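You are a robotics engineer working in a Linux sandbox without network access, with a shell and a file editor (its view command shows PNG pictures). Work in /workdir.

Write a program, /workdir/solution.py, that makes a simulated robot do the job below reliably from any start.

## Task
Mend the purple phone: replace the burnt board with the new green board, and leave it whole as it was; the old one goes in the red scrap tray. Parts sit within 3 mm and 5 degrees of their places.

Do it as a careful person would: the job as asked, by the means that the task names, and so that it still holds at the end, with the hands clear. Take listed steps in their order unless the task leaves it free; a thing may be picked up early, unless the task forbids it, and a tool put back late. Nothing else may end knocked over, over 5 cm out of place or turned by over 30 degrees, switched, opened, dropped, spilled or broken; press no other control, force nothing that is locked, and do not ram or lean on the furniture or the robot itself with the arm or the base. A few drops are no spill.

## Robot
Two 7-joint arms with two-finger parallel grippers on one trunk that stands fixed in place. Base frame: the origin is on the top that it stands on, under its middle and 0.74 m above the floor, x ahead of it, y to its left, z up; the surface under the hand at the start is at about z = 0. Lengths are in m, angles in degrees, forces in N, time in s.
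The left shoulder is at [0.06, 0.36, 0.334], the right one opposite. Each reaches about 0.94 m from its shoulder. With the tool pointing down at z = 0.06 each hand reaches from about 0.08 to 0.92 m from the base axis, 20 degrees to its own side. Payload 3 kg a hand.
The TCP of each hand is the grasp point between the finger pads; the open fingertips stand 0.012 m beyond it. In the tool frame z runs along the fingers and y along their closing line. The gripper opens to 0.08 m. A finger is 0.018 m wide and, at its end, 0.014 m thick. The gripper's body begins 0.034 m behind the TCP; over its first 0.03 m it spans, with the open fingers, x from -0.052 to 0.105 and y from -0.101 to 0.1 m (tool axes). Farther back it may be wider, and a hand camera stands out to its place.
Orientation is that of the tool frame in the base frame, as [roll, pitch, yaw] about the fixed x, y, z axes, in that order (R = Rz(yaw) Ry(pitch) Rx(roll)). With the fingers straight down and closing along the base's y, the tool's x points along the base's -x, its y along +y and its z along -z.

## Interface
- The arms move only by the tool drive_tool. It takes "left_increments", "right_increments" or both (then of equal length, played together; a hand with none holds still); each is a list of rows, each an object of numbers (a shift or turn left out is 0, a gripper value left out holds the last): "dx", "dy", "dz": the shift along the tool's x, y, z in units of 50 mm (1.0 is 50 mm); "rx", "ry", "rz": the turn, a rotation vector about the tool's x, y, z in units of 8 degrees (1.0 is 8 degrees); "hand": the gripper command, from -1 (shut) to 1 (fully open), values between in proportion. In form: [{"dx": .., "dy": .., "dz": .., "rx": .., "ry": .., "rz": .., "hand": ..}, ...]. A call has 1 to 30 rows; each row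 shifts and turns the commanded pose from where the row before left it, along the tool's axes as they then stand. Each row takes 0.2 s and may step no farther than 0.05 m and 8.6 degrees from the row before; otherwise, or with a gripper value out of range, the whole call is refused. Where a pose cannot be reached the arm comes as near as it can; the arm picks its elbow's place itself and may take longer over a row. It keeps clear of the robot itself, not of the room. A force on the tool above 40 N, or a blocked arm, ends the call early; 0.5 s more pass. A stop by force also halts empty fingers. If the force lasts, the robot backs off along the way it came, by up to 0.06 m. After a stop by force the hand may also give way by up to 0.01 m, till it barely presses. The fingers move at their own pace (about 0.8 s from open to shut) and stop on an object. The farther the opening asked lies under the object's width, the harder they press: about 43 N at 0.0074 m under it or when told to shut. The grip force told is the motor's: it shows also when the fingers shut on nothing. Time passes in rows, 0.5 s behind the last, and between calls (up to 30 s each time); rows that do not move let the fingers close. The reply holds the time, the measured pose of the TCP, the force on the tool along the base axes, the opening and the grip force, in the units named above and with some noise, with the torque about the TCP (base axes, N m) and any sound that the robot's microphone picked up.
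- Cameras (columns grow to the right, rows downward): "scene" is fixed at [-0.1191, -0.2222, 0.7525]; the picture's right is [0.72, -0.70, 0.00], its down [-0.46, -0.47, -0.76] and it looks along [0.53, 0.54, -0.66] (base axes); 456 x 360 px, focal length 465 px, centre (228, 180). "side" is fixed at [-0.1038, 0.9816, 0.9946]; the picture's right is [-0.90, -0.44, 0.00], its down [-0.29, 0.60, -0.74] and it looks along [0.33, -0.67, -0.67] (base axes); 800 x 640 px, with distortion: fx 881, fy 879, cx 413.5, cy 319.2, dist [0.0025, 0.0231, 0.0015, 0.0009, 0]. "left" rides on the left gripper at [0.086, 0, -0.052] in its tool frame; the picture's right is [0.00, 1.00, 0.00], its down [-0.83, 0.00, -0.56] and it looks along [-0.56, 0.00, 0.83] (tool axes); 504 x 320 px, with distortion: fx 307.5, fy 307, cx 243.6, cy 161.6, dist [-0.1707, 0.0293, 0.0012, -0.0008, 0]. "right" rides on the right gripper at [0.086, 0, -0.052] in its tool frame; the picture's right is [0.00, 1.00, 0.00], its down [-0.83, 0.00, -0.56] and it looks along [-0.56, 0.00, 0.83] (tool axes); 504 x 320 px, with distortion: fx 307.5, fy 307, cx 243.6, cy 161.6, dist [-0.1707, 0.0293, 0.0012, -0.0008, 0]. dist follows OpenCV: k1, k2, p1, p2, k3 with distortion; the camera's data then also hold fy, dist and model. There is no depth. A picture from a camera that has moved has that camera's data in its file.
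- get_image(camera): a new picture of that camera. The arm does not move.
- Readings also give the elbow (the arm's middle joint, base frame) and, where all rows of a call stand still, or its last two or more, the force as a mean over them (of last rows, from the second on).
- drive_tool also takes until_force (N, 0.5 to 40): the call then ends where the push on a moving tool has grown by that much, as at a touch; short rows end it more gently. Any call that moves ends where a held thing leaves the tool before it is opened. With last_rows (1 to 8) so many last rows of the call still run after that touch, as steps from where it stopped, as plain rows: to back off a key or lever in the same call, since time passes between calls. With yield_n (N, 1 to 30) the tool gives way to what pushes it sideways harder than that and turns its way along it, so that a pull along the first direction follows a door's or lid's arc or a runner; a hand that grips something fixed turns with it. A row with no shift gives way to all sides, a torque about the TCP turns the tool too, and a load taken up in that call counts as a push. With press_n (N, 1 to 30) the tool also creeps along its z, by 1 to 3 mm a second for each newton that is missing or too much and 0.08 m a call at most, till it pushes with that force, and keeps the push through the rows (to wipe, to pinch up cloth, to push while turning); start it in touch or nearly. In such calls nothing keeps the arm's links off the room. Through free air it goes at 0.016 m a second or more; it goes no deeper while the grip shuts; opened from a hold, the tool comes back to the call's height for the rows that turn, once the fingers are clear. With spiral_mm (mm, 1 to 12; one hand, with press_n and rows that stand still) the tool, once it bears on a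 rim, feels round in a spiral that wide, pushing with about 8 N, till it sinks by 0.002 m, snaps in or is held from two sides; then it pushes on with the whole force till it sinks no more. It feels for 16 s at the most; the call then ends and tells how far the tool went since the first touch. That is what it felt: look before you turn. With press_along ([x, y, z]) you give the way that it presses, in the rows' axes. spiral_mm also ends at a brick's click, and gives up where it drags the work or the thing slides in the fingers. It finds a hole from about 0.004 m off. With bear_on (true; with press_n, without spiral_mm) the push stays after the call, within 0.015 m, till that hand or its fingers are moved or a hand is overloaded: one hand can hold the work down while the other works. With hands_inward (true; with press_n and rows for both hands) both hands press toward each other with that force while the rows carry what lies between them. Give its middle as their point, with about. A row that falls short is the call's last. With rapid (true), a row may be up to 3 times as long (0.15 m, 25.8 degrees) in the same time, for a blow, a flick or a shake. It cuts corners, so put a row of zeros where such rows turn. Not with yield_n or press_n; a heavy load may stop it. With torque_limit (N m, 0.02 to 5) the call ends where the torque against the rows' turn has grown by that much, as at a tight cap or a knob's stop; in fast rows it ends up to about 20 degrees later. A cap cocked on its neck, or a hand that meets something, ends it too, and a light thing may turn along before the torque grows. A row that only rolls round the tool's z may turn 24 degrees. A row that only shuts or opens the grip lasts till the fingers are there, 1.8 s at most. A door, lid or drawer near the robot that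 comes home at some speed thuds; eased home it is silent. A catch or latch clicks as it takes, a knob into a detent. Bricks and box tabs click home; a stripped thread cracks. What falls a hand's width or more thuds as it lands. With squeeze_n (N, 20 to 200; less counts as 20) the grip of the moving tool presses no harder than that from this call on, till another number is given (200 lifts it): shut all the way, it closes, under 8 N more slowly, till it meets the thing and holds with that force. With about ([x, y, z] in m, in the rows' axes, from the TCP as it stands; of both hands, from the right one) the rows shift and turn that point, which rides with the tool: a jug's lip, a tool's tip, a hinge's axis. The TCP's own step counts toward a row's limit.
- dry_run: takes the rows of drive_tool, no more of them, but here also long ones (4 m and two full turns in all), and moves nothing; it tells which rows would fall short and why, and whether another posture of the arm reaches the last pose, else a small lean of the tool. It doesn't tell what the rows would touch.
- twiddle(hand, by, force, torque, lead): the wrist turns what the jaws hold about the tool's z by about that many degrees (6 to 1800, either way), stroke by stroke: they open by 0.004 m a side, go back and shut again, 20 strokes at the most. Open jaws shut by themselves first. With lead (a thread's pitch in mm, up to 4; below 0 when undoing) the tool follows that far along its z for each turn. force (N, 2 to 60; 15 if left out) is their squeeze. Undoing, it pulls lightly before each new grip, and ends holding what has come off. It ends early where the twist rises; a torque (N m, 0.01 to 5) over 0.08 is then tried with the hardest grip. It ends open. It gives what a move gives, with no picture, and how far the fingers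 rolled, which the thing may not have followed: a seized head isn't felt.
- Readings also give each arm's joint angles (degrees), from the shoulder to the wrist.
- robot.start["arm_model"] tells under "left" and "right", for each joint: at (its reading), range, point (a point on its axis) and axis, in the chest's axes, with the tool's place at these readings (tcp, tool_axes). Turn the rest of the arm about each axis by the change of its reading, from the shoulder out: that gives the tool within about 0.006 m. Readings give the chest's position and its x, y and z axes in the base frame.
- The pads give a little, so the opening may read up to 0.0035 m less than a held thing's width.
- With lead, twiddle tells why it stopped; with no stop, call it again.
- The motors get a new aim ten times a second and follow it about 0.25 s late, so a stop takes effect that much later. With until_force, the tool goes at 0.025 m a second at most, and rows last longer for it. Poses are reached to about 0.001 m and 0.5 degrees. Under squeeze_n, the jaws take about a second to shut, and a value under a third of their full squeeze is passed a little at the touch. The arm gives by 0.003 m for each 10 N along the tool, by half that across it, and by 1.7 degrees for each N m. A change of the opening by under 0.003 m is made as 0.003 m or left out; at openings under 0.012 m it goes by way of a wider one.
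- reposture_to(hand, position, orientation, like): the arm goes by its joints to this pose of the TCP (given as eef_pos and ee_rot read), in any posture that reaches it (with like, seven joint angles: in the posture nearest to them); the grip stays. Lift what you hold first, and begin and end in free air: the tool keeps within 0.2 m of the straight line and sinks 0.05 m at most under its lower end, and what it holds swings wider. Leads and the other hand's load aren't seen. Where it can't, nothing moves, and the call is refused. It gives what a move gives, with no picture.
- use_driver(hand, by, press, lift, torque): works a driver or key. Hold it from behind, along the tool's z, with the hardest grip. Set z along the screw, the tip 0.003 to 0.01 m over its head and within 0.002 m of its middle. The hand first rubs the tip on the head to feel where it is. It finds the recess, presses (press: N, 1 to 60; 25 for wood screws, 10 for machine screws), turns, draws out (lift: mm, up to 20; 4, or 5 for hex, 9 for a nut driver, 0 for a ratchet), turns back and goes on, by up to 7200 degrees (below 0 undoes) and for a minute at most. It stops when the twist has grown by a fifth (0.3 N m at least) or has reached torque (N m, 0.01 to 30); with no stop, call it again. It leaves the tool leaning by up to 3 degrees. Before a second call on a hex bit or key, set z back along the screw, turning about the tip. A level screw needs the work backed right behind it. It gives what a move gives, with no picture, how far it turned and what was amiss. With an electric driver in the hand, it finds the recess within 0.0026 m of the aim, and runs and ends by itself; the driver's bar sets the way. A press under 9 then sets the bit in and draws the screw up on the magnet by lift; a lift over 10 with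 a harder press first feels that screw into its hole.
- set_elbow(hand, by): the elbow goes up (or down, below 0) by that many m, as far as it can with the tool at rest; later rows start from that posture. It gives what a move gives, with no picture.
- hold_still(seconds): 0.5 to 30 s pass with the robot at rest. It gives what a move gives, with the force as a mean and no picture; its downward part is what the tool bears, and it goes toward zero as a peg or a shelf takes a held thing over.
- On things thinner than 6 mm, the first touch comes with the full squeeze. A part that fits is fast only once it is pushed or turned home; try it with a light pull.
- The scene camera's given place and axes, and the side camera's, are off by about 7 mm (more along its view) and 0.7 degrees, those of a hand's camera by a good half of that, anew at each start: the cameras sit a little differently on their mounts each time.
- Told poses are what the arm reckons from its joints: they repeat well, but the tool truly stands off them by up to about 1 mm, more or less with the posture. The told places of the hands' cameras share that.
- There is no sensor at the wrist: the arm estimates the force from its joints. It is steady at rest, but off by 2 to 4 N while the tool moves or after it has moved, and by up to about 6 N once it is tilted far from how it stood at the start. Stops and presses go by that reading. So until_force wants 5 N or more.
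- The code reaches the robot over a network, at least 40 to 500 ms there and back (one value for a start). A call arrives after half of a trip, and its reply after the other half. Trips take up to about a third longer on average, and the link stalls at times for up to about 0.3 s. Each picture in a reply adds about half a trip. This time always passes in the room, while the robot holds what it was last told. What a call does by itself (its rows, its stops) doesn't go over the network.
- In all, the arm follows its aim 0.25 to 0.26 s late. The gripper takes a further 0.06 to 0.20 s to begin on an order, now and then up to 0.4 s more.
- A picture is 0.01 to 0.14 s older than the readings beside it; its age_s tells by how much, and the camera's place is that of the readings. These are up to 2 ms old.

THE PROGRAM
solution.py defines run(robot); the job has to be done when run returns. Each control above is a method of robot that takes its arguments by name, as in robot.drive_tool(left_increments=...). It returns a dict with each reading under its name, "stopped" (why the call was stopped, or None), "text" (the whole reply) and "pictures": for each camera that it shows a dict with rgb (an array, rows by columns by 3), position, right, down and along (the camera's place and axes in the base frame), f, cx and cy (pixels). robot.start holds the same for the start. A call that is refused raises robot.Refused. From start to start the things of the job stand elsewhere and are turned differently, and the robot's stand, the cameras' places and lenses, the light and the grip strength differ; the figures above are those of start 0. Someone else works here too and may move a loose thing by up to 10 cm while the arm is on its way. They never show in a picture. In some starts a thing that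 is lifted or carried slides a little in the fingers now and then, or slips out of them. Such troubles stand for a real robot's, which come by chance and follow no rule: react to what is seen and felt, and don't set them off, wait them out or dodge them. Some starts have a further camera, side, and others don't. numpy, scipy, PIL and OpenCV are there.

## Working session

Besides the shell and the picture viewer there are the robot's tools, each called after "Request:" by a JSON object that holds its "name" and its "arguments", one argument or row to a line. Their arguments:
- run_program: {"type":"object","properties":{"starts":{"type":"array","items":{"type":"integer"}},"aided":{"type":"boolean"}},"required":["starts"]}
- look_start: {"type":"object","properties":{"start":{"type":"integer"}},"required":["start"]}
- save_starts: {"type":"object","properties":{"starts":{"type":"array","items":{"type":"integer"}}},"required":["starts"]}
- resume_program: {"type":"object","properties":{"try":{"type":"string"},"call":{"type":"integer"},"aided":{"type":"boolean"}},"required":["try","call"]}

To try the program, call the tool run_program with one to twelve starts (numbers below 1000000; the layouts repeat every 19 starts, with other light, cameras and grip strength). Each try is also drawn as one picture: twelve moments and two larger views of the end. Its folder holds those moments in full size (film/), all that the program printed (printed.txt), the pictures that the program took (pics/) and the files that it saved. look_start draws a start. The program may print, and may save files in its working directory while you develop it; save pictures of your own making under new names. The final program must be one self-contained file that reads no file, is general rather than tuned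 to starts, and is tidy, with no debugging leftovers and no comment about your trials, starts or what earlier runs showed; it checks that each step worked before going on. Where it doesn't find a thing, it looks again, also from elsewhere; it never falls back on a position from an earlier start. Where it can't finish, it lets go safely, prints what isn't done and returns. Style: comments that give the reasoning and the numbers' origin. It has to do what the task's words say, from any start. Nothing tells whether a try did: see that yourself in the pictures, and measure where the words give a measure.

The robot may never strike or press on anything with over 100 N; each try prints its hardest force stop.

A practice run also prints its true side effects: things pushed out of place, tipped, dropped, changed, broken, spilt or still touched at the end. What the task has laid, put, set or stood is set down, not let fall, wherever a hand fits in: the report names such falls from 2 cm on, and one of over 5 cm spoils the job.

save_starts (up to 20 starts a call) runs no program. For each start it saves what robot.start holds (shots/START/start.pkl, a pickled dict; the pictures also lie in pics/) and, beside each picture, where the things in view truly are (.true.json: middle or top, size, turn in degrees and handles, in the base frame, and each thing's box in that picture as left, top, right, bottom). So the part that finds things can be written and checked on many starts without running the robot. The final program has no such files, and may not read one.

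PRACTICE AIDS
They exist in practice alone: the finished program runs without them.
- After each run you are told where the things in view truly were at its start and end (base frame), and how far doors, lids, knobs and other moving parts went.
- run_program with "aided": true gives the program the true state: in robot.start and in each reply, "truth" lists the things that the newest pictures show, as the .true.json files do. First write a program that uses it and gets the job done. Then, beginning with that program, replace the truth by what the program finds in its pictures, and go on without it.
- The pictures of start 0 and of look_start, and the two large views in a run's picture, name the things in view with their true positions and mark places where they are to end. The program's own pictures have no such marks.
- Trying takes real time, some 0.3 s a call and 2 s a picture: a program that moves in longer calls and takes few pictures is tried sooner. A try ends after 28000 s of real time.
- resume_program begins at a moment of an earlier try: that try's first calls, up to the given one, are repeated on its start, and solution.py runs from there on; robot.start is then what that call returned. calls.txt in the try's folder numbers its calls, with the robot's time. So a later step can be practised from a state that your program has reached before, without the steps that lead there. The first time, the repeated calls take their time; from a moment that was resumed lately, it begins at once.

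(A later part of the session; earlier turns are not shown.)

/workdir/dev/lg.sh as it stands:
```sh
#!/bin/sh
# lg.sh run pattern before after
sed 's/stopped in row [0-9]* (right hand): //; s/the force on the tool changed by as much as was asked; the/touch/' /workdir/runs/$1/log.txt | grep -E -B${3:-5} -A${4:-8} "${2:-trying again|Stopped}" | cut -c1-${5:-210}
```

Request:
{"name": "run_program", "arguments": {
  "starts": [106,107,108,109,110,111,101,103],
  "aided": true
}}

```text
start 106: the program ran to its end; ended at 432 s after 319 calls; force stops 0; side effects: none; picture: runs/018_start106/film.png
truly, at the start (base frame, m): new green board middle [0.245, 0.229, 0.016], turned -94.0 degrees; purple back cover middle [0.325, 0.05, 0.035], turned -90.0 degrees; scrap top [0.371, 0.175, 0.004], turned -170.0 degrees; leaflet middle [0.57, -0.023, 0.133], turned -97.0 degrees; clamped phone middle [0.329, 0.05, 0.019], turned -90.0 degrees
truly, at the end (base frame, m): new green board middle [0.28, 0.049, 0.034], turned -89.0 degrees; purple back cover middle [0.324, 0.049, 0.035], turned -90.0 degrees; burnt board middle [0.37, 0.173, 0.007], turned -170.0 degrees; scrap top [0.371, 0.176, 0.004], turned -170.0 degrees; clamped phone middle [0.328, 0.049, 0.019], turned -90.0 degrees; red scrap tray middle [0.371, 0.176, 0.01], turned -170.0 degrees; leaflet middle [0.57, -0.023, 0.133], turned -97.0 degrees; port board rest middle [0.242, 0.229, 0.007], turned -94.0 degrees; green battery cell middle [0.324, -0.355, 0.013], turned -90.0 degrees; green battery cell middle [0.362, -0.355, 0.013], turned -90.0 degrees; green battery cell middle [0.286, -0.355, 0.013], turned -90.0 degrees; white cell rest middle [0.305, -0.355, 0.003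], turned -90.0 degrees; green battery cell middle [0.248, -0.355, 0.013], turned -90.0 degrees
363 s: aerial: it does not lie in its seat; trying again
426 s: The phone is whole with its new board, and the burnt one is in the scrap tray.

start 107: the program ran to its end; ended at 350 s after 282 calls; force stops 0; side effects: none; picture: runs/018_start107/film.png
truly, at the start (base frame, m): new green board middle [0.247, 0.19, 0.016], turned -89.0 degrees; purple back cover middle [0.325, 0.05, 0.035], turned -90.0 degrees; scrap top [0.38, 0.205, 0.004], turned -90.0 degrees; leaflet middle [0.594, 0.144, 0.133], turned -83.0 degrees; clamped phone middle [0.329, 0.05, 0.019], turned -90.0 degrees; red scrap tray middle [0.38, 0.205, 0.01], turned -90.0 degrees; port board rest middle [0.245, 0.19, 0.007], turned -89.0 degrees
truly, at the end (base frame, m): new green board middle [0.281, 0.049, 0.034], turned -89.0 degrees; purple back cover middle [0.325, 0.049, 0.035], turned -90.0 degrees; burnt board middle [0.381, 0.205, 0.007], turned -89.0 degrees; scrap top [0.38, 0.206, 0.004], turned -90.0 degrees; clamped phone middle [0.329, 0.049, 0.019], turned -90.0 degrees; port board rest middle [0.245, 0.19, 0.007], turned -89.0 degrees; red scrap tray middle [0.38, 0.206, 0.01], turned -90.0 degrees; leaflet middle [0.594, 0.144, 0.133], turned -83.0 degrees
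345 s: The phone is whole with its new board, and the burnt one is in the scrap tray.

start 108: the program ran to its end; ended at 340 s after 330 calls; force stops 1, the hardest at 40 N; side effects: none; picture: runs/018_start108/film.png
truly, at the start (base frame, m): new green board middle [0.209, 0.169, 0.016], turned -110.0 degrees; purple back cover middle [0.325, 0.05, 0.035], turned -90.0 degrees; scrap top [0.38, 0.205, 0.004], turned -90.0 degrees; leaflet middle [0.579, -0.024, 0.133], turned -92.0 degrees; red scrap tray middle [0.38, 0.205, 0.01], turned -90.0 degrees
truly, at the end (base frame, m): new green board middle [0.281, 0.049, 0.034], turned -90.0 degrees; purple back cover middle [0.325, 0.049, 0.035], turned -90.0 degrees; burnt board middle [0.381, 0.206, 0.007], turned -90.0 degrees; scrap top [0.38, 0.205, 0.004], turned -90.0 degrees; clamped phone middle [0.329, 0.049, 0.019], turned -90.0 degrees; red scrap tray middle [0.38, 0.205, 0.01], turned -90.0 degrees; port board rest middle [0.206, 0.169, 0.007], turned -110.0 degrees; leaflet middle [0.579, -0.024, 0.133], turned -92.0 degrees; green battery cell middle [0.362, -0.355, 0.013], turned -90.0 degrees; white cell rest middle [0.305, -0.355, 0.003], turned -90.0 degrees
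164 s: new board: stopped in row 5 (right hand): the force on the tool passed its limit at 40 N (the readings are from after the stop); the commanded pose is now the measured one; trying again
186 s: new board: it has to be gripped anew; trying again
335 s: The phone is whole with its new board, and the burnt one is in the scrap tray.

start 109: the program ran to its end; ended at 391 s after 290 calls; force stops 0; side effects: none; picture: runs/018_start109/film.png
truly, at the start (base frame, m): new green board middle [0.276, 0.197, 0.016], turned -83.0 degrees; purple back cover middle [0.325, 0.05, 0.035], turned -90.0 degrees; scrap top [0.38, 0.205, 0.004], turned -90.0 degrees; leaflet middle [0.606, 0.017, 0.133], turned -85.0 degrees; clamped phone middle [0.329, 0.05, 0.019], turned -90.0 degrees; red scrap tray middle [0.38, 0.205, 0.01], turned -90.0 degrees
truly, at the end (base frame, m): new green board middle [0.278, 0.05, 0.034], turned -91.0 degrees; purple back cover middle [0.322, 0.049, 0.035], turned -91.0 degrees; burnt board middle [0.381, 0.206, 0.007], turned -90.0 degrees; scrap top [0.38, 0.205, 0.004], turned -90.0 degrees; clamped phone middle [0.326, 0.049, 0.019], turned -91.0 degrees; port board rest middle [0.274, 0.197, 0.007], turned -83.0 degrees; red scrap tray middle [0.38, 0.205, 0.01], turned -90.0 degrees; leaflet middle [0.606, 0.017, 0.133], turned -85.0 degrees; green battery cell middle [0.324, -0.355, 0.013], turned -90.0 degrees; green battery cell middle [0.286, -0.355, 0.013], turned -90.0 degrees; green battery cell middle [0.362, -0.355, 0.013], turned -90.0 degrees; white cell rest middle [0.305, -0.355, 0.003], turned -90.0 degrees; green battery cell middle [0.248, -0.355, 0.013], turned -90.0 degrees
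386 s: The phone is whole with its new board, and the burnt one is in the scrap tray.

start 110: the program ran to its end; ended at 346 s after 288 calls; force stops 0; side effects: none; picture: runs/018_start110/film.png
truly, at the start (base frame, m): new green board middle [0.272, 0.305, 0.016], turned -115.0 degrees; purple back cover middle [0.325, 0.1, 0.035], turned -90.0 degrees; scrap top [0.38, 0.255, 0.004], turned -90.0 degrees; leaflet middle [0.591, 0.223, 0.133], turned -91.0 degrees; clamped phone middle [0.329, 0.1, 0.019], turned -90.0 degrees; red scrap tray middle [0.38, 0.255, 0.01], turned -90.0 degrees; green battery cell middle [0.362, -0.305, 0.013], turned -90.0 degrees; port board rest middle [0.27, 0.306, 0.007], turned -115.0 degrees
truly, at the end (base frame, m): new green board middle [0.28, 0.1, 0.034], turned -90.0 degrees; purple back cover middle [0.324, 0.1, 0.035], turned -90.0 degrees; burnt board middle [0.381, 0.255, 0.007], turned -90.0 degrees; scrap top [0.38, 0.255, 0.004], turned -90.0 degrees; clamped phone middle [0.328, 0.1, 0.019], turned -90.0 degrees; red scrap tray middle [0.38, 0.255, 0.01], turned -90.0 degrees; port board rest middle [0.27, 0.306, 0.007], turned -115.0 degrees; leaflet middle [0.591, 0.223, 0.133], turned -91.0 degrees; green battery cell middle [0.324, -0.305, 0.013], turned -90.0 degrees; green battery cell middle [0.286, -0.305, 0.013], turned -90.0 degrees; green battery cell middle [0.362, -0.305, 0.013], turned -90.0 degrees; white cell rest middle [0.305, -0.305, 0.003], turned -90.0 degrees
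340 s: The phone is whole with its new board, and the burnt one is in the scrap tray.

start 111: the program ran to its end; ended at 152 s after 144 calls; force stops 0; side effects: none; picture: runs/018_start111/film.png
truly, at the start (base frame, m): new green board middle [0.166, 0.218, 0.016], turned -89.0 degrees; purple back cover middle [0.275, 0.1, 0.035], turned -90.0 degrees; scrap top [0.33, 0.255, 0.004], turned -90.0 degrees; leaflet middle [0.569, 0.176, 0.133], turned -91.0 degrees; clamped phone middle [0.279, 0.1, 0.019], turned -90.0 degrees; red scrap tray middle [0.33, 0.255, 0.01], turned -90.0 degrees
truly, at the end (base frame, m): new green board middle [0.166, 0.218, 0.016], turned -89.0 degrees; purple back cover middle [0.334, -0.015, 0.005], turned -90.0 degrees; burnt board middle [0.33, 0.255, 0.007], turned -90.0 degrees; scrap top [0.33, 0.255, 0.004], turned -90.0 degrees; red scrap tray middle [0.33, 0.255, 0.01], turned -90.0 degrees; clamped phone middle [0.279, 0.1, 0.019], turned -90.0 degrees; port board rest middle [0.164, 0.218, 0.007], turned -89.0 degrees; leaflet middle [0.569, 0.176, 0.133], turned -91.0 degrees
140 s: new board: it is out of reach; trying again
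141 s: new board: it is out of reach; trying again
142 s: new board: it is out of reach; trying again
143 s: new board: it is out of reach; trying again
144 s: new board: it is out of reach; trying again
146 s: new board: it is out of reach; trying again
147 s: new board: it is out of reach; trying again
148 s: Stopped: the new board could not be handled. Not done: put in the new board; put in the speaker; put in the battery; put in the aerial; put in the back cover.

start 101: the program ran to its end; ended at 296 s after 280 calls; force stops 0; side effects: none; picture: runs/018_start101/film.png
truly, at the start (base frame, m): new green board middle [0.292, 0.257, 0.016], turned -103.0 degrees; purple back cover middle [0.325, 0.05, 0.035], turned -90.0 degrees; scrap top [0.38, 0.205, 0.004], turned -90.0 degrees; leaflet middle [0.581, 0.138, 0.133], turned -86.0 degrees; red scrap tray middle [0.38, 0.205, 0.01], turned -90.0 degrees; port board rest middle [0.29, 0.257, 0.007], turned -103.0 degrees; clamped phone middle [0.329, 0.05, 0.019], turned -90.0 degrees; green battery cell middle [0.362, -0.355, 0.013], turned -90.0 degrees
truly, at the end (base frame, m): new green board middle [0.277, 0.052, 0.034], turned -91.0 degrees; purple back cover middle [0.321, 0.051, 0.035], turned -91.0 degrees; burnt board middle [0.382, 0.205, 0.007], turned -90.0 degrees; scrap top [0.38, 0.206, 0.004], turned -90.0 degrees; clamped phone middle [0.325, 0.051, 0.019], turned -91.0 degrees; red scrap tray middle [0.38, 0.206, 0.01], turned -90.0 degrees; port board rest middle [0.29, 0.257, 0.007], turned -103.0 degrees; leaflet middle [0.581, 0.138, 0.133], turned -86.0 degrees; green battery cell middle [0.324, -0.355, 0.013], turned -90.0 degrees; green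 battery cell middle [0.286, -0.355, 0.013], turned -90.0 degrees; green battery cell middle [0.362, -0.355, 0.013], turned -90.0 degrees; white cell rest middle [0.305, -0.355, 0.003], turned -90.0 degrees; green battery cell middle [0.248, -0.355, 0.013], turned -90.0 degrees
136 s: burnt board: it did not come off; trying again
147 s: burnt board: the arm fell short; trying again
292 s: The phone is whole with its new board, and the burnt one is in the scrap tray.

start 103: the program ran to its end; ended at 336 s after 291 calls; force stops 3, the hardest at 40 N; side effects: none; picture: runs/018_start103/film.png
truly, at the start (base frame, m): new green board middle [0.248, 0.197, 0.016], turned -56.0 degrees; purple back cover middle [0.325, 0.05, 0.035], turned -90.0 degrees; scrap top [0.38, 0.205, 0.004], turned -90.0 degrees; leaflet middle [0.583, -0.022, 0.133], turned -84.0 degrees; red scrap tray middle [0.38, 0.205, 0.01], turned -90.0 degrees; port board rest middle [0.247, 0.196, 0.007], turned -56.0 degrees; clamped phone middle [0.329, 0.05, 0.019], turned -90.0 degrees
truly, at the end (base frame, m): new green board middle [0.28, 0.048, 0.034], turned -89.0 degrees; purple back cover middle [0.324, 0.048, 0.035], turned -90.0 degrees; burnt board middle [0.381, 0.205, 0.007], turned -90.0 degrees; scrap top [0.38, 0.206, 0.004], turned -90.0 degrees; clamped phone middle [0.328, 0.048, 0.019], turned -89.0 degrees; red scrap tray middle [0.38, 0.206, 0.01], turned -90.0 degrees; port board rest middle [0.247, 0.196, 0.007], turned -56.0 degrees; leaflet middle [0.583, -0.022, 0.133], turned -84.0 degrees; green battery cell middle [0.362, -0.355, 0.013], turned -90.0 degrees; white cell rest middle [0.305, -0.355, 0.003], turned -90.0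 degrees
126 s: speaker: stopped in row 9 (right hand): the force on the tool passed its limit at 40 N (the readings are from after the stop); the commanded pose is now the measured one; trying again
133 s: speaker: stopped in row 8 (right hand): the force on the tool passed its limit at 40 N (the readings are from after the stop); the commanded pose is now the measured one; trying again
140 s: speaker: stopped in row 9 (right hand): the force on the tool passed its limit at 40 N (the readings are from after the stop); the commanded pose is now the measured one; trying again
331 s: The phone is whole with its new board, and the burnt one is in the scrap tray.
```

```bash
cd /workdir; echo == 111; dev/lg.sh 018_start111 "TAKE new" 0 3 330 | head -5; echo == 108; dev/lg.sh 018_start108 "passed its limit" 6 10; echo == 103;  dev/lg.sh 018_start103 "TAKE speaker" 0 6 | head -32; echo == 101; dev/lg.sh 018_start101 "trying" 6 8; echo == 106; dev/lg.sh 018_start106 "trying" 14 8 300
```

```text
== 111
 139.8 TAKE new board
 139.8     dry: right hand would fall short: row 1, 2 (row 1: the arm would meet the other arm; short by 0.017 m and 0.0 degrees; no clear posture reaches the last pose from here; it does with the tool turned by [0.0
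 139.8     dry: right hand would fall short: row 5, 6 (row 5: the arm would meet the robot's body; short by 0.016 m and 0.0 degrees; no clear posture reaches the last pose from here; it does with the tool turned by [
new board: it is out of reach; trying again
 141.1 TAKE new board
== 108
 154.9   #37 insert see new board 0.92 [274.2 49.3 39.2 yaw 0.7 tilt 0.3] d [ 0.   0.  -0.  -0.   0.1  0.1] T ([0.281, 0.049, 0.042], 1.0, 0)
 154.9   #37 insert see phone 1.00 [324.7 49.7 -0.5 yaw 0.4 tilt 0.0] d [-0.2  0.5 -0.2 -0.  -0.   0.1] T ([0.329, 0.05, 0.019], 0.0, 0)
 157.2     stop: touch  [273.6 49.3 48.4 yaw 0.7 tilt 0.1] F [-2.4  1.2 -1.4] gap 0.0449
 157.2     release at [273.6 49.3 48.4 yaw 0.7 tilt 0.1] part-seat [-0.1 -0.2  3.6 -0.1  0.3  0.3] hold [-0.1 -0.   1.3  0.   0.4 -0. ]
 160.4   #38 insert/press_home see phone 1.00 [324.8 49.7 -0.5 yaw 0.3 tilt 0.0] d [ 0.1 -0.   0.   0.  -0.  -0. ] T ([0.329, 0.05, 0.019], 0.0, 0)
 160.4   #38 insert/press_home see new board 0.92 [275.4 49.1 30.6 yaw -0.1 tilt 0.0] d [ 1.6 -0.3  0.1 -0.   0.  -0.4] T ([0.28, 0.049, 0.035], 0.0, 0)
 164.3     stop: the force on the tool passed its limit at 40 N (the reading [274.7 49.9 50.2 yaw 0.7 tilt 0.3] F [0.9 0.7 2.9] gap 0.0001
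new board: the force on the tool passed its limit at 40 N (the readings are from after the stop); the commanded pose is now the measured one; trying again
 166.2 TAKE new board
 168.4   #39 take/approach see new board 0.89 [277.5 49.1 30.7 yaw -1.9 tilt 0.0] d [ 2.1 -0.   0.1  0.  -0.  -1.8] T ([0.281, 0.049, 0.035], -2.0, 0)
 171.7   #40 take/approach see new board 0.95 [275.6 49.7 30.8 yaw -1.6 tilt 0.0] d [-1.9  0.5  0.1 -0.   0.   0.2] T ([0.281, 0.049, 0.035], -2.0, 0)
 176.2   #41 take see new board 0.95 [274.4 49.2 44.7 yaw -1.8 tilt 0.1] d [-3.  -0.   1.1  0.   0.  -0. ] T ([0.28, 0.049, 0.048], -2.0, 0)
 176.2     gap 45.3 hold [ 3.   0.  -1.1 -0.  -0.   0. ] F [ 0.6  1.9 -3. ]
 176.2 INSERT new board
 176.2 LAY_ASIDE new board
 178.2   #42 insert/lay_aside/carry see new board 0.97 [285.2 -146.3 43.1 yaw -0.3 tilt 0.2] d [ 0.2  0.  -0.1 -0.   0.2 -0.1] T ([0.291, -0.146, 0.047], 0.0, 0)
 182.5     stop: touch  [288.7 -145.4 12.2 yaw 0.3 tilt 0.0] F [1.  1.8 0.1] gap 0.0451
 182.5     release at [288.7 -145.4 12.2 yaw 0.3 tilt 0.0] part-seat [  10.9 -194.9  -30.2   -0.     0.2   -0.1] hold [ 2.8  0.  -1.   0.   0.2  0.1]
== 103
 106.2 TAKE speaker
 110.6   #23 take/approach see phone 1.00 [324.1 48.3 -0.1 yaw 0.3 tilt 0.0] d [-0.3 -0.4 -0.  -0.  -0.   0. ] T ([0.328, 0.049, 0.019], 0.0, 0)
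 114.1   #24 take/approach see phone 1.00 [324.1 48.5 -0.0 yaw 0.3 tilt 0.0] d [-0.1  0.2  0.1 -0.   0.   0. ] T ([0.328, 0.049, 0.019], 0.0, 0)
 119.1     heard: pop -> open 4
 119.1   #25 take see speaker 0.97 [280.6 47.2 43.4 yaw 0.1 tilt 0.0] d [ 0.1 -0.1 -0.2  0.   0.  -0.1] T ([0.281, 0.048, 0.046], 0.0, 0)
 119.1     gap 47.3 hold [-6.6  0.1 -0.6 -0.  -0.   0.1] F [ 1.5 -0.1 -2.3]
 119.1 LAY_ASIDE speaker
--
 199.2 TAKE speaker
 202.6   #42 take/approach see speaker 1.00 [344.6 -146.6 -0.2 yaw 0.4 tilt 0.0] d [-0.1  0.  -0.  -0.   0.   0. ] T ([0.345, -0.146, 0.002], 0.0, 0)
 207.5   #43 take/approach see speaker 1.00 [344.4 -146.6 -0.3 yaw 0.4 tilt 0.0] d [-0.2  0.  -0.1  0.   0.   0. ] T ([0.345, -0.146, 0.002], 0.0, 0)
 210.6   #44 take see speaker 0.83 [344.4 -147.6 44.0 yaw 0.4 tilt 0.4] d [ 0.5 -0.1 -0.2  0.1  0.  -0.3] T ([0.345, -0.147, 0.047], 0.0, 0)
 210.6     gap 47.3 hold [-0.5  0.1  0.2 -0.1 -0.   0.3] F [ 0.   0.3 -0.9]
 210.6 INSERT speaker
 212.9   #45 insert/carry see speaker 1.00 [280.6 47.7 44.7 yaw 0.5 tilt 0.2] d [-0.   0.   0.   0.  -0.  -0.1] T ([0.281, 0.048, 0.047], 1.0, 0)
== 101
 116.3     release at [345.5 -145.1 12.2 yaw 0.6 tilt 0.1] part-seat [  64.  -194.7  -32.1   -0.1    0.1    0.2] hold [-5.9 -0.1 -0.7 -0.  -0.   0.1]
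 120.6   #27 lay_aside/set_down see speaker 1.00 [347.2 -145.1 -0.5 yaw 0.8 tilt 0.0] d [ 0.3  0.4  0.  -0.  -0.   0.5] T ([0.347, -0.144, 0.002], 1.0, 0)
 120.6 TAKE burnt board
 123.6   #28 take/approach see phone 1.00 [325.3 48.8 -0.4 yaw -0.0 tilt 0.0] d [-0.6 -0.6  0.   0.   0.  -0.3] T ([0.329, 0.05, 0.019], 0.0, 0)
 126.9   #29 take/approach see phone 1.00 [325.3 49.1 -0.5 yaw -0.1 tilt 0.0] d [ 0.   0.3 -0.2  0.  -0.  -0. ] T ([0.329, 0.05, 0.019], 0.0, 0)
 131.6     release at [275.2 48.9 51.6 yaw 0.0 tilt 0.2] part-seat [ 0.9 -0.3  8.1 -0.2  0.1  0.1] hold [0. 0. 0. 0. 0. 0.]
burnt board: it did not come off; trying again
 136.5 TAKE burnt board
 139.2   #30 take/approach see burnt board 0.63 [265.4 48.2 38.6 yaw -0.6 tilt 0.2] d [-9.8 -0.7 -0.  -0.   0.  -0.6] T ([0.28, 0.049, 0.034], 0.0, 0)
 139.2   #30 take/approach search burnt board 0.85 [271.1 48.6 33.4 yaw 0.1 tilt 0.0] d [ 5.6  0.4 -5.2  0.2 -0.1  0.7] T ([0.28, 0.049, 0.034], 0.0, 0)
 143.7   #31 take/approach see burnt board 0.83 [269.8 48.5 33.2 yaw 0.1 tilt 0.0] d [-1.2 -0.  -0.2 -0.   0.   0.1] T ([0.28, 0.049, 0.034], 0.0, 0)
burnt board: the arm fell short; trying again
 146.8 SCRAP burnt board
 148.9     heard: pop -> open 5
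 149.7   #32 scrap/carry see burnt board 0.70 [373.1 204.8 41.3 yaw 0.4 tilt 6.1] d [ 1.3 -0.1 -3.2 -0.3  6.1  0.2] T ([0.38, 0.205, 0.043], 0.0, 6)
 149.7   #32 scrap/carry see scrap tray 0.94 [381.6 204.4 -0.4 yaw -0.1 tilt 0.0] d [ 2.2  0.2 -0.1 -0.   0.  -0. ] T ([0.38, 0.205, 0.01], 0.0, 0)
 154.1     stop: touch  [371.4 205.5 20.2 yaw -0.4 tilt 6.0] F [-0.5 -0.6  0.8] gap 0.0449
 154.1     release at [371.4 205.5 20.2 yaw -0.4 tilt 6.0] part-seat [ 99.9 156.5 -26.3   0.2   0.1  -0.2] hold [-2.7 -0.   3.2  0.3  6.1 -0.2]
 156.7   #33 scrap/set_down see burnt board 0.89 [375.4 204.7 3.6 yaw -0.5 tilt 0.0] d [ 0.7  0.3  0.  -0.   0.  -0.4] T ([0.382, 0.205, 0.007], 0.0, 0)
 156.7 TAKE new board
== 106
 338.2 TAKE aerial
 342.1   #57 take/approach see aerial 1.00 [285.6 -65.0 -0.5 yaw -0.3 tilt 0.0] d [ 0.3  0.2  0.1 -0.   0.  -0. ] T ([0.285, -0.065, 0.004], 0.0, 0)
 348.0   #58 take/approach see aerial 0.87 [285.2 -65.2 -0.6 yaw -0.2 tilt 0.0] d [-0.4 -0.2 -0.2 -0.   0.   0.1] T ([0.285, -0.065, 0.004], 0.0, 0)
 351.8   #59 take see aerial 1.00 [285.0 -64.9 43.8 yaw -0.4 tilt 0.3] d [-0.4 -0.   0.3  0.  -0.2 -0.1] T ([0.285, -0.065, 0.048], 0.0, 0)
 351.8     gap 52.3 hold [ 0.4  0.  -0.3 -0.   0.2  0.1] F [-0.5 -1.  -1.4]
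 351.8 INSERT aerial
 353.9   #60 insert/carry see aerial 1.00 [275.9 49.6 43.5 yaw -0.0 tilt 0.4] d [ 0.   0.   0.   0.  -0.1 -0. ] T ([0.276, 0.05, 0.047], 0.0, 0)
 353.9   #60 insert/carry see phone 1.00 [324.8 49.1 -0.3 yaw 0.2 tilt 0.0] d [-0.3  0.1  0.2  0.   0.   0.1] T ([0.328, 0.049, 0.019], 0.0, 0)
 356.7   #61 insert see aerial 0.92 [275.8 49.3 39.4 yaw 0.0 tilt 0.1] d [ 0.   0.   0.   0.  -0.1  0. ] T ([0.276, 0.049, 0.043], 0.0, 1)
 356.7   #61 insert see phone 1.00 [324.5 49.1 -0.4 yaw 0.2 tilt 0.0] d [-0.3 -0.  -0.1  0.  -0.   0. ] T ([0.328, 0.049, 0.019], 0.0, 0)
 359.1     stop: touch  [276.1 49.5 49.4 yaw 0.2 tilt 0.5] F [-0.5 -1.4  2.1] gap 0.0523
 359.1     release at [276.1 49.5 49.4 yaw 0.2 tilt 0.5] part-seat [ 0.1  0.5  6.1 -0.   0.  -0.1] hold [ 0.5 -0.  -0.3 -0.1 -0.4  0.1]
 363.1   #62 insert/press_home see phone 0.99 [324.6 49.1 -0.5 yaw 0.3 tilt 0.0] d [ 0.1 -0.  -0.1  0.  -0.   0.1] T ([0.328, 0.049, 0.019], 0.0, 0)
 363.1   #62 insert/press_home see aerial 0.89 [276.2 49.3 33.9 yaw -0.2 tilt 8.2] d [ 0.6  0.4  3.4 -5.4 -6.2 -0.2] T ([0.276, 0.05, 0.038], 0.0, 8)
aerial: it does not lie in its seat; trying again
 364.9 TAKE aerial
 368.0   #63 take/approach see aerial 0.96 [276.8 49.2 34.1 yaw -0.1 tilt 8.2] d [ 0.7 -0.1  0.1 -0.   0.   0.1] T ([0.276, 0.05, 0.038], 0.0, 8)
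 372.5   #64 take/approach see aerial 0.96 [276.5 49.1 34.0 yaw -0.1 tilt 8.2] d [-0.4 -0.  -0.1 -0.   0.   0. ] T ([0.276, 0.05, 0.038], 0.0, 8)
 375.5   #65 take see aerial 0.97 [276.0 49.1 43.3 yaw -0.1 tilt 7.9] d [-0.7 -0.1  0.3 -0.   0.2  0. ] T ([0.276, 0.05, 0.047], 0.0, 7)
 375.5     gap 52.3 hold [ 0.7  0.1 -0.3  0.  -0.2 -0. ] F [ 0.8  0.3 -1.7]
 375.5 INSERT aerial
 377.3   #66 insert/carry see aerial 0.99 [275.9 49.2 43.5 yaw 0.2 tilt 0.5] d [-0.1 -0.   0.1 -0.   0.1  0. ] T ([0.276, 0.049, 0.047], 0.0, 1)
 377.3   #66 insert/carry see phone 1.00 [325.2 48.9 -0.4 yaw 0.3 tilt 0.0] d [ 0.6 -0.2  0.   0.  -0.   0.1] T ([0.328, 0.049, 0.019], 0.0, 0)
```

```bash
cd /workdir && ls && wc -l src/*.py && cat src/p1_frames.py src/p2_shapes.py
```

```text
__pycache__
dev
pics
runs
shots
solution.py
src
start0
tmp
   84 src/p1_frames.py
  173 src/p2_shapes.py
  268 src/p3_vision.py
  124 src/p4_hand.py
  441 src/p5_job.py
 1090 total
"""Mend the purple phone: swap its burnt port board for the new green one.

The right hand takes off the cover, the aerial, the battery and the speaker and lays them on the
mat, puts the burnt board in the scrap tray, and then snaps in the new board and the four parts in
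reverse order. Everything is found with the right hand's camera, by fitting the things' edges.

Frames are 4 x 4 matrices in m. Drawings of things are in mm. Angles are in degrees.
"""
import itertools
import re
from functools import partial

import cv2
import numpy as np
from numpy.linalg import inv, norm
from scipy.spatial.transform import Rotation

MM = 0.001


class Trouble(Exception):
    """A step did not work. It may be tried again after a new look."""


class Stuck(Exception):
    """The job cannot be finished."""


# ---------------------------------------------------------------------------------------- frames

def pose(shift=(0, 0, 0), spin=(0, 0, 0)):
    frame = np.eye(4)
    frame[:3, :3] = Rotation.from_rotvec(spin, degrees=True).as_matrix()
    frame[:3, 3] = shift
    return frame


def level(x, y, z=0.0, yaw=0.0):
    return pose((x, y, z), (0, 0, yaw))


def up(height):
    return level(0, 0, height)


def down(x, y, z, yaw=0.0, lean=0.0):
    """The tool pointing down. A lean above 0 turns its camera toward straight down."""
    return level(x, y, z, yaw) @ pose(spin=(0, 180 + lean, 0))


def nudge(change):
    """A frame from three shifts in mm and three turns in degrees."""
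    return pose(np.asarray(change[:3]) * MM, change[3:])


def at_height(frame, z):
    return up(z - frame[2, 3]) @ frame


def apply(frame, points):
    return points @ frame[:3, :3].T + frame[:3, 3]


def spin_of(frame):
    return Rotation.from_matrix(frame[:3, :3]).as_rotvec(degrees=True)


def yaw_of(frame):
    """Taken from the y axis, which a thing shares with the tool that holds it."""
    return np.degrees(np.arctan2(-frame[0, 1], frame[1, 1]))


def tilt_of(frame):
    return np.degrees(np.arccos(min(abs(frame[2, 2]), 1.0)))


def wrap(angle):
    return (angle + 180) % 360 - 180


def close_to(a, b, distance, angle):
    return norm(a[:3, 3] - b[:3, 3]) < distance and norm(spin_of(inv(a) @ b)) < angle


# -------------------------------------------------------------------------------------- drawings

# Typical colours in the hand camera. Only differences between them are used, so the light's
# brightness and cast hardly matter.
COLOURS = dict(blue=(25, 110, 150), black=(20, 20, 20), dark=(50, 50, 55), grey=(100, 100, 105),
               silver=(160, 160, 160), white=(190, 190, 190), purple=(80, 40, 120),
               gold=(150, 110, 35), green=(30, 105, 50), brown=(70, 45, 25), red=(150, 30, 25))


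class Shape:
    """A thing drawn from above: coloured patches to find it by, and edge points to measure it by.

    Edges run anticlockwise round their inside. Each point has a tangent, the step in colour from
    inside to outside (none for an outline, which may stand before anything), and a drop: where a
    side wall faces the camera, the outline is the wall's foot, that much lower.
    """

    def __init__(self, top=0.0, slack=1, fair=0.6, turn=180):
        self.top = top * MM  # the height at which the patches are sought
        self.slack = slack  # the pixels by which an edge may miss and still agree
        self.fair = fair  # the share of edges that must agree where the thing is expected
        self.turn = turn  # how far it is sought turned either way: 90 if both ends look alike
        self.patches = []
        self.edges = np.zeros((0, 10))

    def patch(self, x0, x1, y0, y1, colour):
        self.patches.append((x0 * MM, x1 * MM, y0 * MM, y1 * MM, COLOURS[colour]))

    def point(self, place, tangent, colours, drop=0.0):
        step = np.zeros(3)
        if colours:
            inside, outside = colours.split()
            step = np.subtract(COLOURS[outside], COLOURS[inside])
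            step = step / norm(step)
        self.edges = np.vstack([self.edges, np.r_[np.multiply(place, MM), tangent, step, drop * MM]])

    def line(self, a, b, count, colours=None, drop=0.0):
        run = np.subtract(b, a)
        for share in (np.arange(count) + 0.5) / count:
            self.point(a + share * run, run / norm(run), colours, drop)

    def box(self, x0, x1, y0, y1, z, sides, colours=None, drop=0.0, corner=1.0):
        """sides gives the number of points on the near, left, far and right side."""
        ends = (((x0, y1 - corner), (x0, y0 + corner)), ((x1 - corner, y1), (x0 + corner, y1)),
                ((x1, y0 + corner), (x1, y1 - corner)), ((x0 + corner, y0), (x1 - corner, y0)))
        for (a, b), count in zip(ends, sides):
            self.line((*a, z), (*b, z), count, colours, drop)

    def arc(self, x, y, radius, z, angles, colours):
        for a in np.radians(angles):
            self.point((x + radius * np.cos(a), y + radius * np.sin(a), z),
                       (-np.sin(a), np.cos(a), 0), colours)

    def bounds(self):
        """x0, x1, y0, y1 of the whole thing, in m."""
        sides = np.array([patch[:4] for patch in self.patches])
        return sides[:, 0].min(), sides[:, 1].max(), sides[:, 2].min(), sides[:, 3].max()


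# All dimensions below were measured in close pictures of the calibrated hand camera. A drawing's
# x runs along the phone toward its lens, its y to the left and its z up from the thing's underside.

def draw_fingers(gap):
    """In the tool frame: the pads' tips, and the seams between the pads and their white backs."""
    shape, half = Shape(), gap / 2 / MM
    shape.line((9, half + 7.5, 9.5), (9, half + 2, 9.5), 5, "black silver")
    shape.line((9, -half - 2, 9.5), (9, -half - 7.5, 9.5), 5, "black silver")
    shape.line((9, half + 9.15, -2), (9, half + 9.15, 8), 8, "black white")
    shape.line((9, -half - 9.15, 8), (9, -half - 9.15, -2), 8, "black white")
    return shape


def draw_holder():
    """The holder's base and near jaw, which stay in view while the hand works on the phone.

    The base's near edge is left out: its glossy wall mirrors the mat.
    """
    shape = Shape(top=14, slack=1.5, turn=90)  # the jaw's edges are rounded
    shape.patch(-85, 85, -60, 60, "dark")
    shape.patch(-75, -63, -24, 24, "silver")
    shape.patch(63, 75, -24, 24, "silver")
    shape.box(-85, 85, -59.7, 59.7, 13.85, (0, 24, 0, 24), "dark blue", drop=13, corner=6)
    shape.box(-74.2, -63.8, -23.65, 23.65, 29.55, (16, 5, 16, 5), "silver dark")
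    return shape


def draw_tray():
    shape = Shape(top=16, slack=2, fair=0.5, turn=90)  # rounded, and partly behind a held board
    shape.patch(-42.5, 42.5, -55, 55, "red")
    shape.box(-42.3, 42.3, -54.8, 54.8, 19.3, (16, 12, 16, 12), "red blue", drop=16, corner=12)
    return shape


def draw_cover():
    """Its ends are left out, as they mirror their surroundings: lens and grille stand in for them."""
    shape = Shape(top=10.2, fair=0.75)  # its long sides alone would agree by 0.62
    shape.patch(-63, 63, -29, 29, "purple")
    shape.patch(42, 56, -2.5, 23.5, "black")
    shape.box(-63, 63, -29, 29, 9.15, (0, 30, 0, 30), drop=7.7, corner=9)
    shape.box(41.8, 56.05, -2.45, 23.4, 10.25, (6, 4, 6, 4), "black purple", corner=2.5)
    for hole in range(-4, 5):
        shape.arc(-52.1, 2.53 * hole, 0.58, 10.25, (0, 90, 180, 270), "black purple")
    return shape


def draw_phone():
    """The whole phone in its holder, where the cover's underside lies 30 mm up."""
    shape, cover = draw_holder(), draw_cover()
    cover.edges[:, 2] += 30 * MM
    shape.top, shape.slack, shape.turn = 30 * MM, 1, 180
    shape.patches += cover.patches
    shape.edges = np.vstack([shape.edges, cover.edges])
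    return shape


def draw_aerial():
    shape = Shape(top=7.5)
    shape.patch(-11, 11, -26.5, 26.5, "black")
    shape.box(-10.5, 11, -26.3, 26.3, 7.5, (12, 0, 12, 0), drop=1, corner=3)
    for x, y0, y1, count in ((3.6, 11, 22, 6), (-3.15, 4.3, 10, 4), (4.8, -22, -5.6, 9)):
        shape.patch(x - 0.8, x + 0.8, y0, y1, "gold")
        shape.box(x - 0.8, x + 0.8, y0, y1, 7.5, (count, 0, count, 0), "gold dark")
    for y, x0, x1, count in ((22.2, -6.5, 3.4, 6), (10.45, -2.6, 3.6, 3), (-22.1, -6.5, 4.6, 6)):
        shape.patch(x0, x1, y - 0.8, y + 0.8, "gold")
        shape.box(x0, x1, y - 0.8, y + 0.8, 7.5, (0, count, 0, count), "gold dark")
    return shape


def draw_battery():
    shape = Shape(top=6.2)
    shape.patch(-30.3, 25.4, -22, 22, "silver")
    shape.patch(25.4, 30.8, -22, 22, "gold")
    shape.patch(-25, -18, -13, 13, "grey")
    shape.box(-30.25, 25.4, -21.9, 21.9, 6.2, (0, 18, 0, 18), "silver dark", drop=5.2)
    shape.box(-30.25, 25.4, -21.9, 21.9, 6.2, (14, 0, 0, 0), drop=5.2)
    shape.line((-30.25, 21, 6.2), (-30.25, -21, 6.2), 14, "silver dark")
    shape.line((25.4, 21, 6.2), (25.4, -21, 6.2), 12, "gold silver")
    shape.line((30.85, -21, 6.2), (30.85, 21, 6.2), 8, drop=5.2)
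    shape.box(-26, -16.8, -15.5, 15.5, 6.2, (0, 5, 0, 5), "white silver")  # the bar code's label
    shape.line((-17.9, -12, 6.2), (-17.9, 12, 6.2), 12, "dark white")
    return shape


def draw_speaker():
    shape = Shape(top=5.3, turn=90)
    shape.patch(-4.6, 4.5, -24, 24, "silver")
    shape.patch(-3.2, 3, -9, 9, "dark")
    shape.box(-4.65, 4.45, -24, 24, 5.3, (14, 0, 14, 0), drop=4.4)
    shape.box(-3.23, 3.03, -6.6, 6.6, 5.3, (8, 0, 8, 0), "dark silver", corner=0)
    for side in (1, -1):
        shape.arc(-0.1, 6.6 * side, 3.13, 5.3, side * np.arange(30, 151, 30), "dark silver")
        shape.arc(-0.1, 18.4 * side, 1.8, 5.3, np.arange(0, 360, 45), "dark silver")
    return shape


def draw_board(plate, blocks, port):
    """Both boards have one outline and differ in colour. The origin lies between the blocks."""
    shape = Shape(top=3)
    shape.patch(-7, 12.3, -23, 23, plate)
    shape.patch(12.3, 22.8, -7, 7, "gold")
    shape.patch(-8.5, -1.3, -4.2, 4.2, port)
    shape.box(12.3, 22.8, -7, 7, 1, (0, 4, 6, 4))  # the flat cable
    shape.line((12.3, 6, 1.2), (12.3, -6, 1.2), 6, "gold " + plate)
    shape.line((18.7, 4.5, 1.1), (18.7, -4.5, 1.1), 5, "white dark")  # its bright pad
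    shape.box(-8.5, -1.25, -4.2, 4.2, 4.25, (0, 3, 4, 3), port + " " + plate, drop=1.5)
    for y0, y1, inner in ((13, 23, (0, 0, 5, 5)), (-23, -13, (0, 5, 5, 0))):
        shape.patch(-6, 2.3, y0, y1, blocks)
        shape.box(-5.5, 2.3, y0, y1, 5.7, inner, blocks + " " + plate)
    for y0, y1 in ((7, 23), (-23, -7)):
        shape.box(-7.1, 12.3, y0, y1, 1.25, (5, 0, 5, 0), drop=0.85)
    return shape
```

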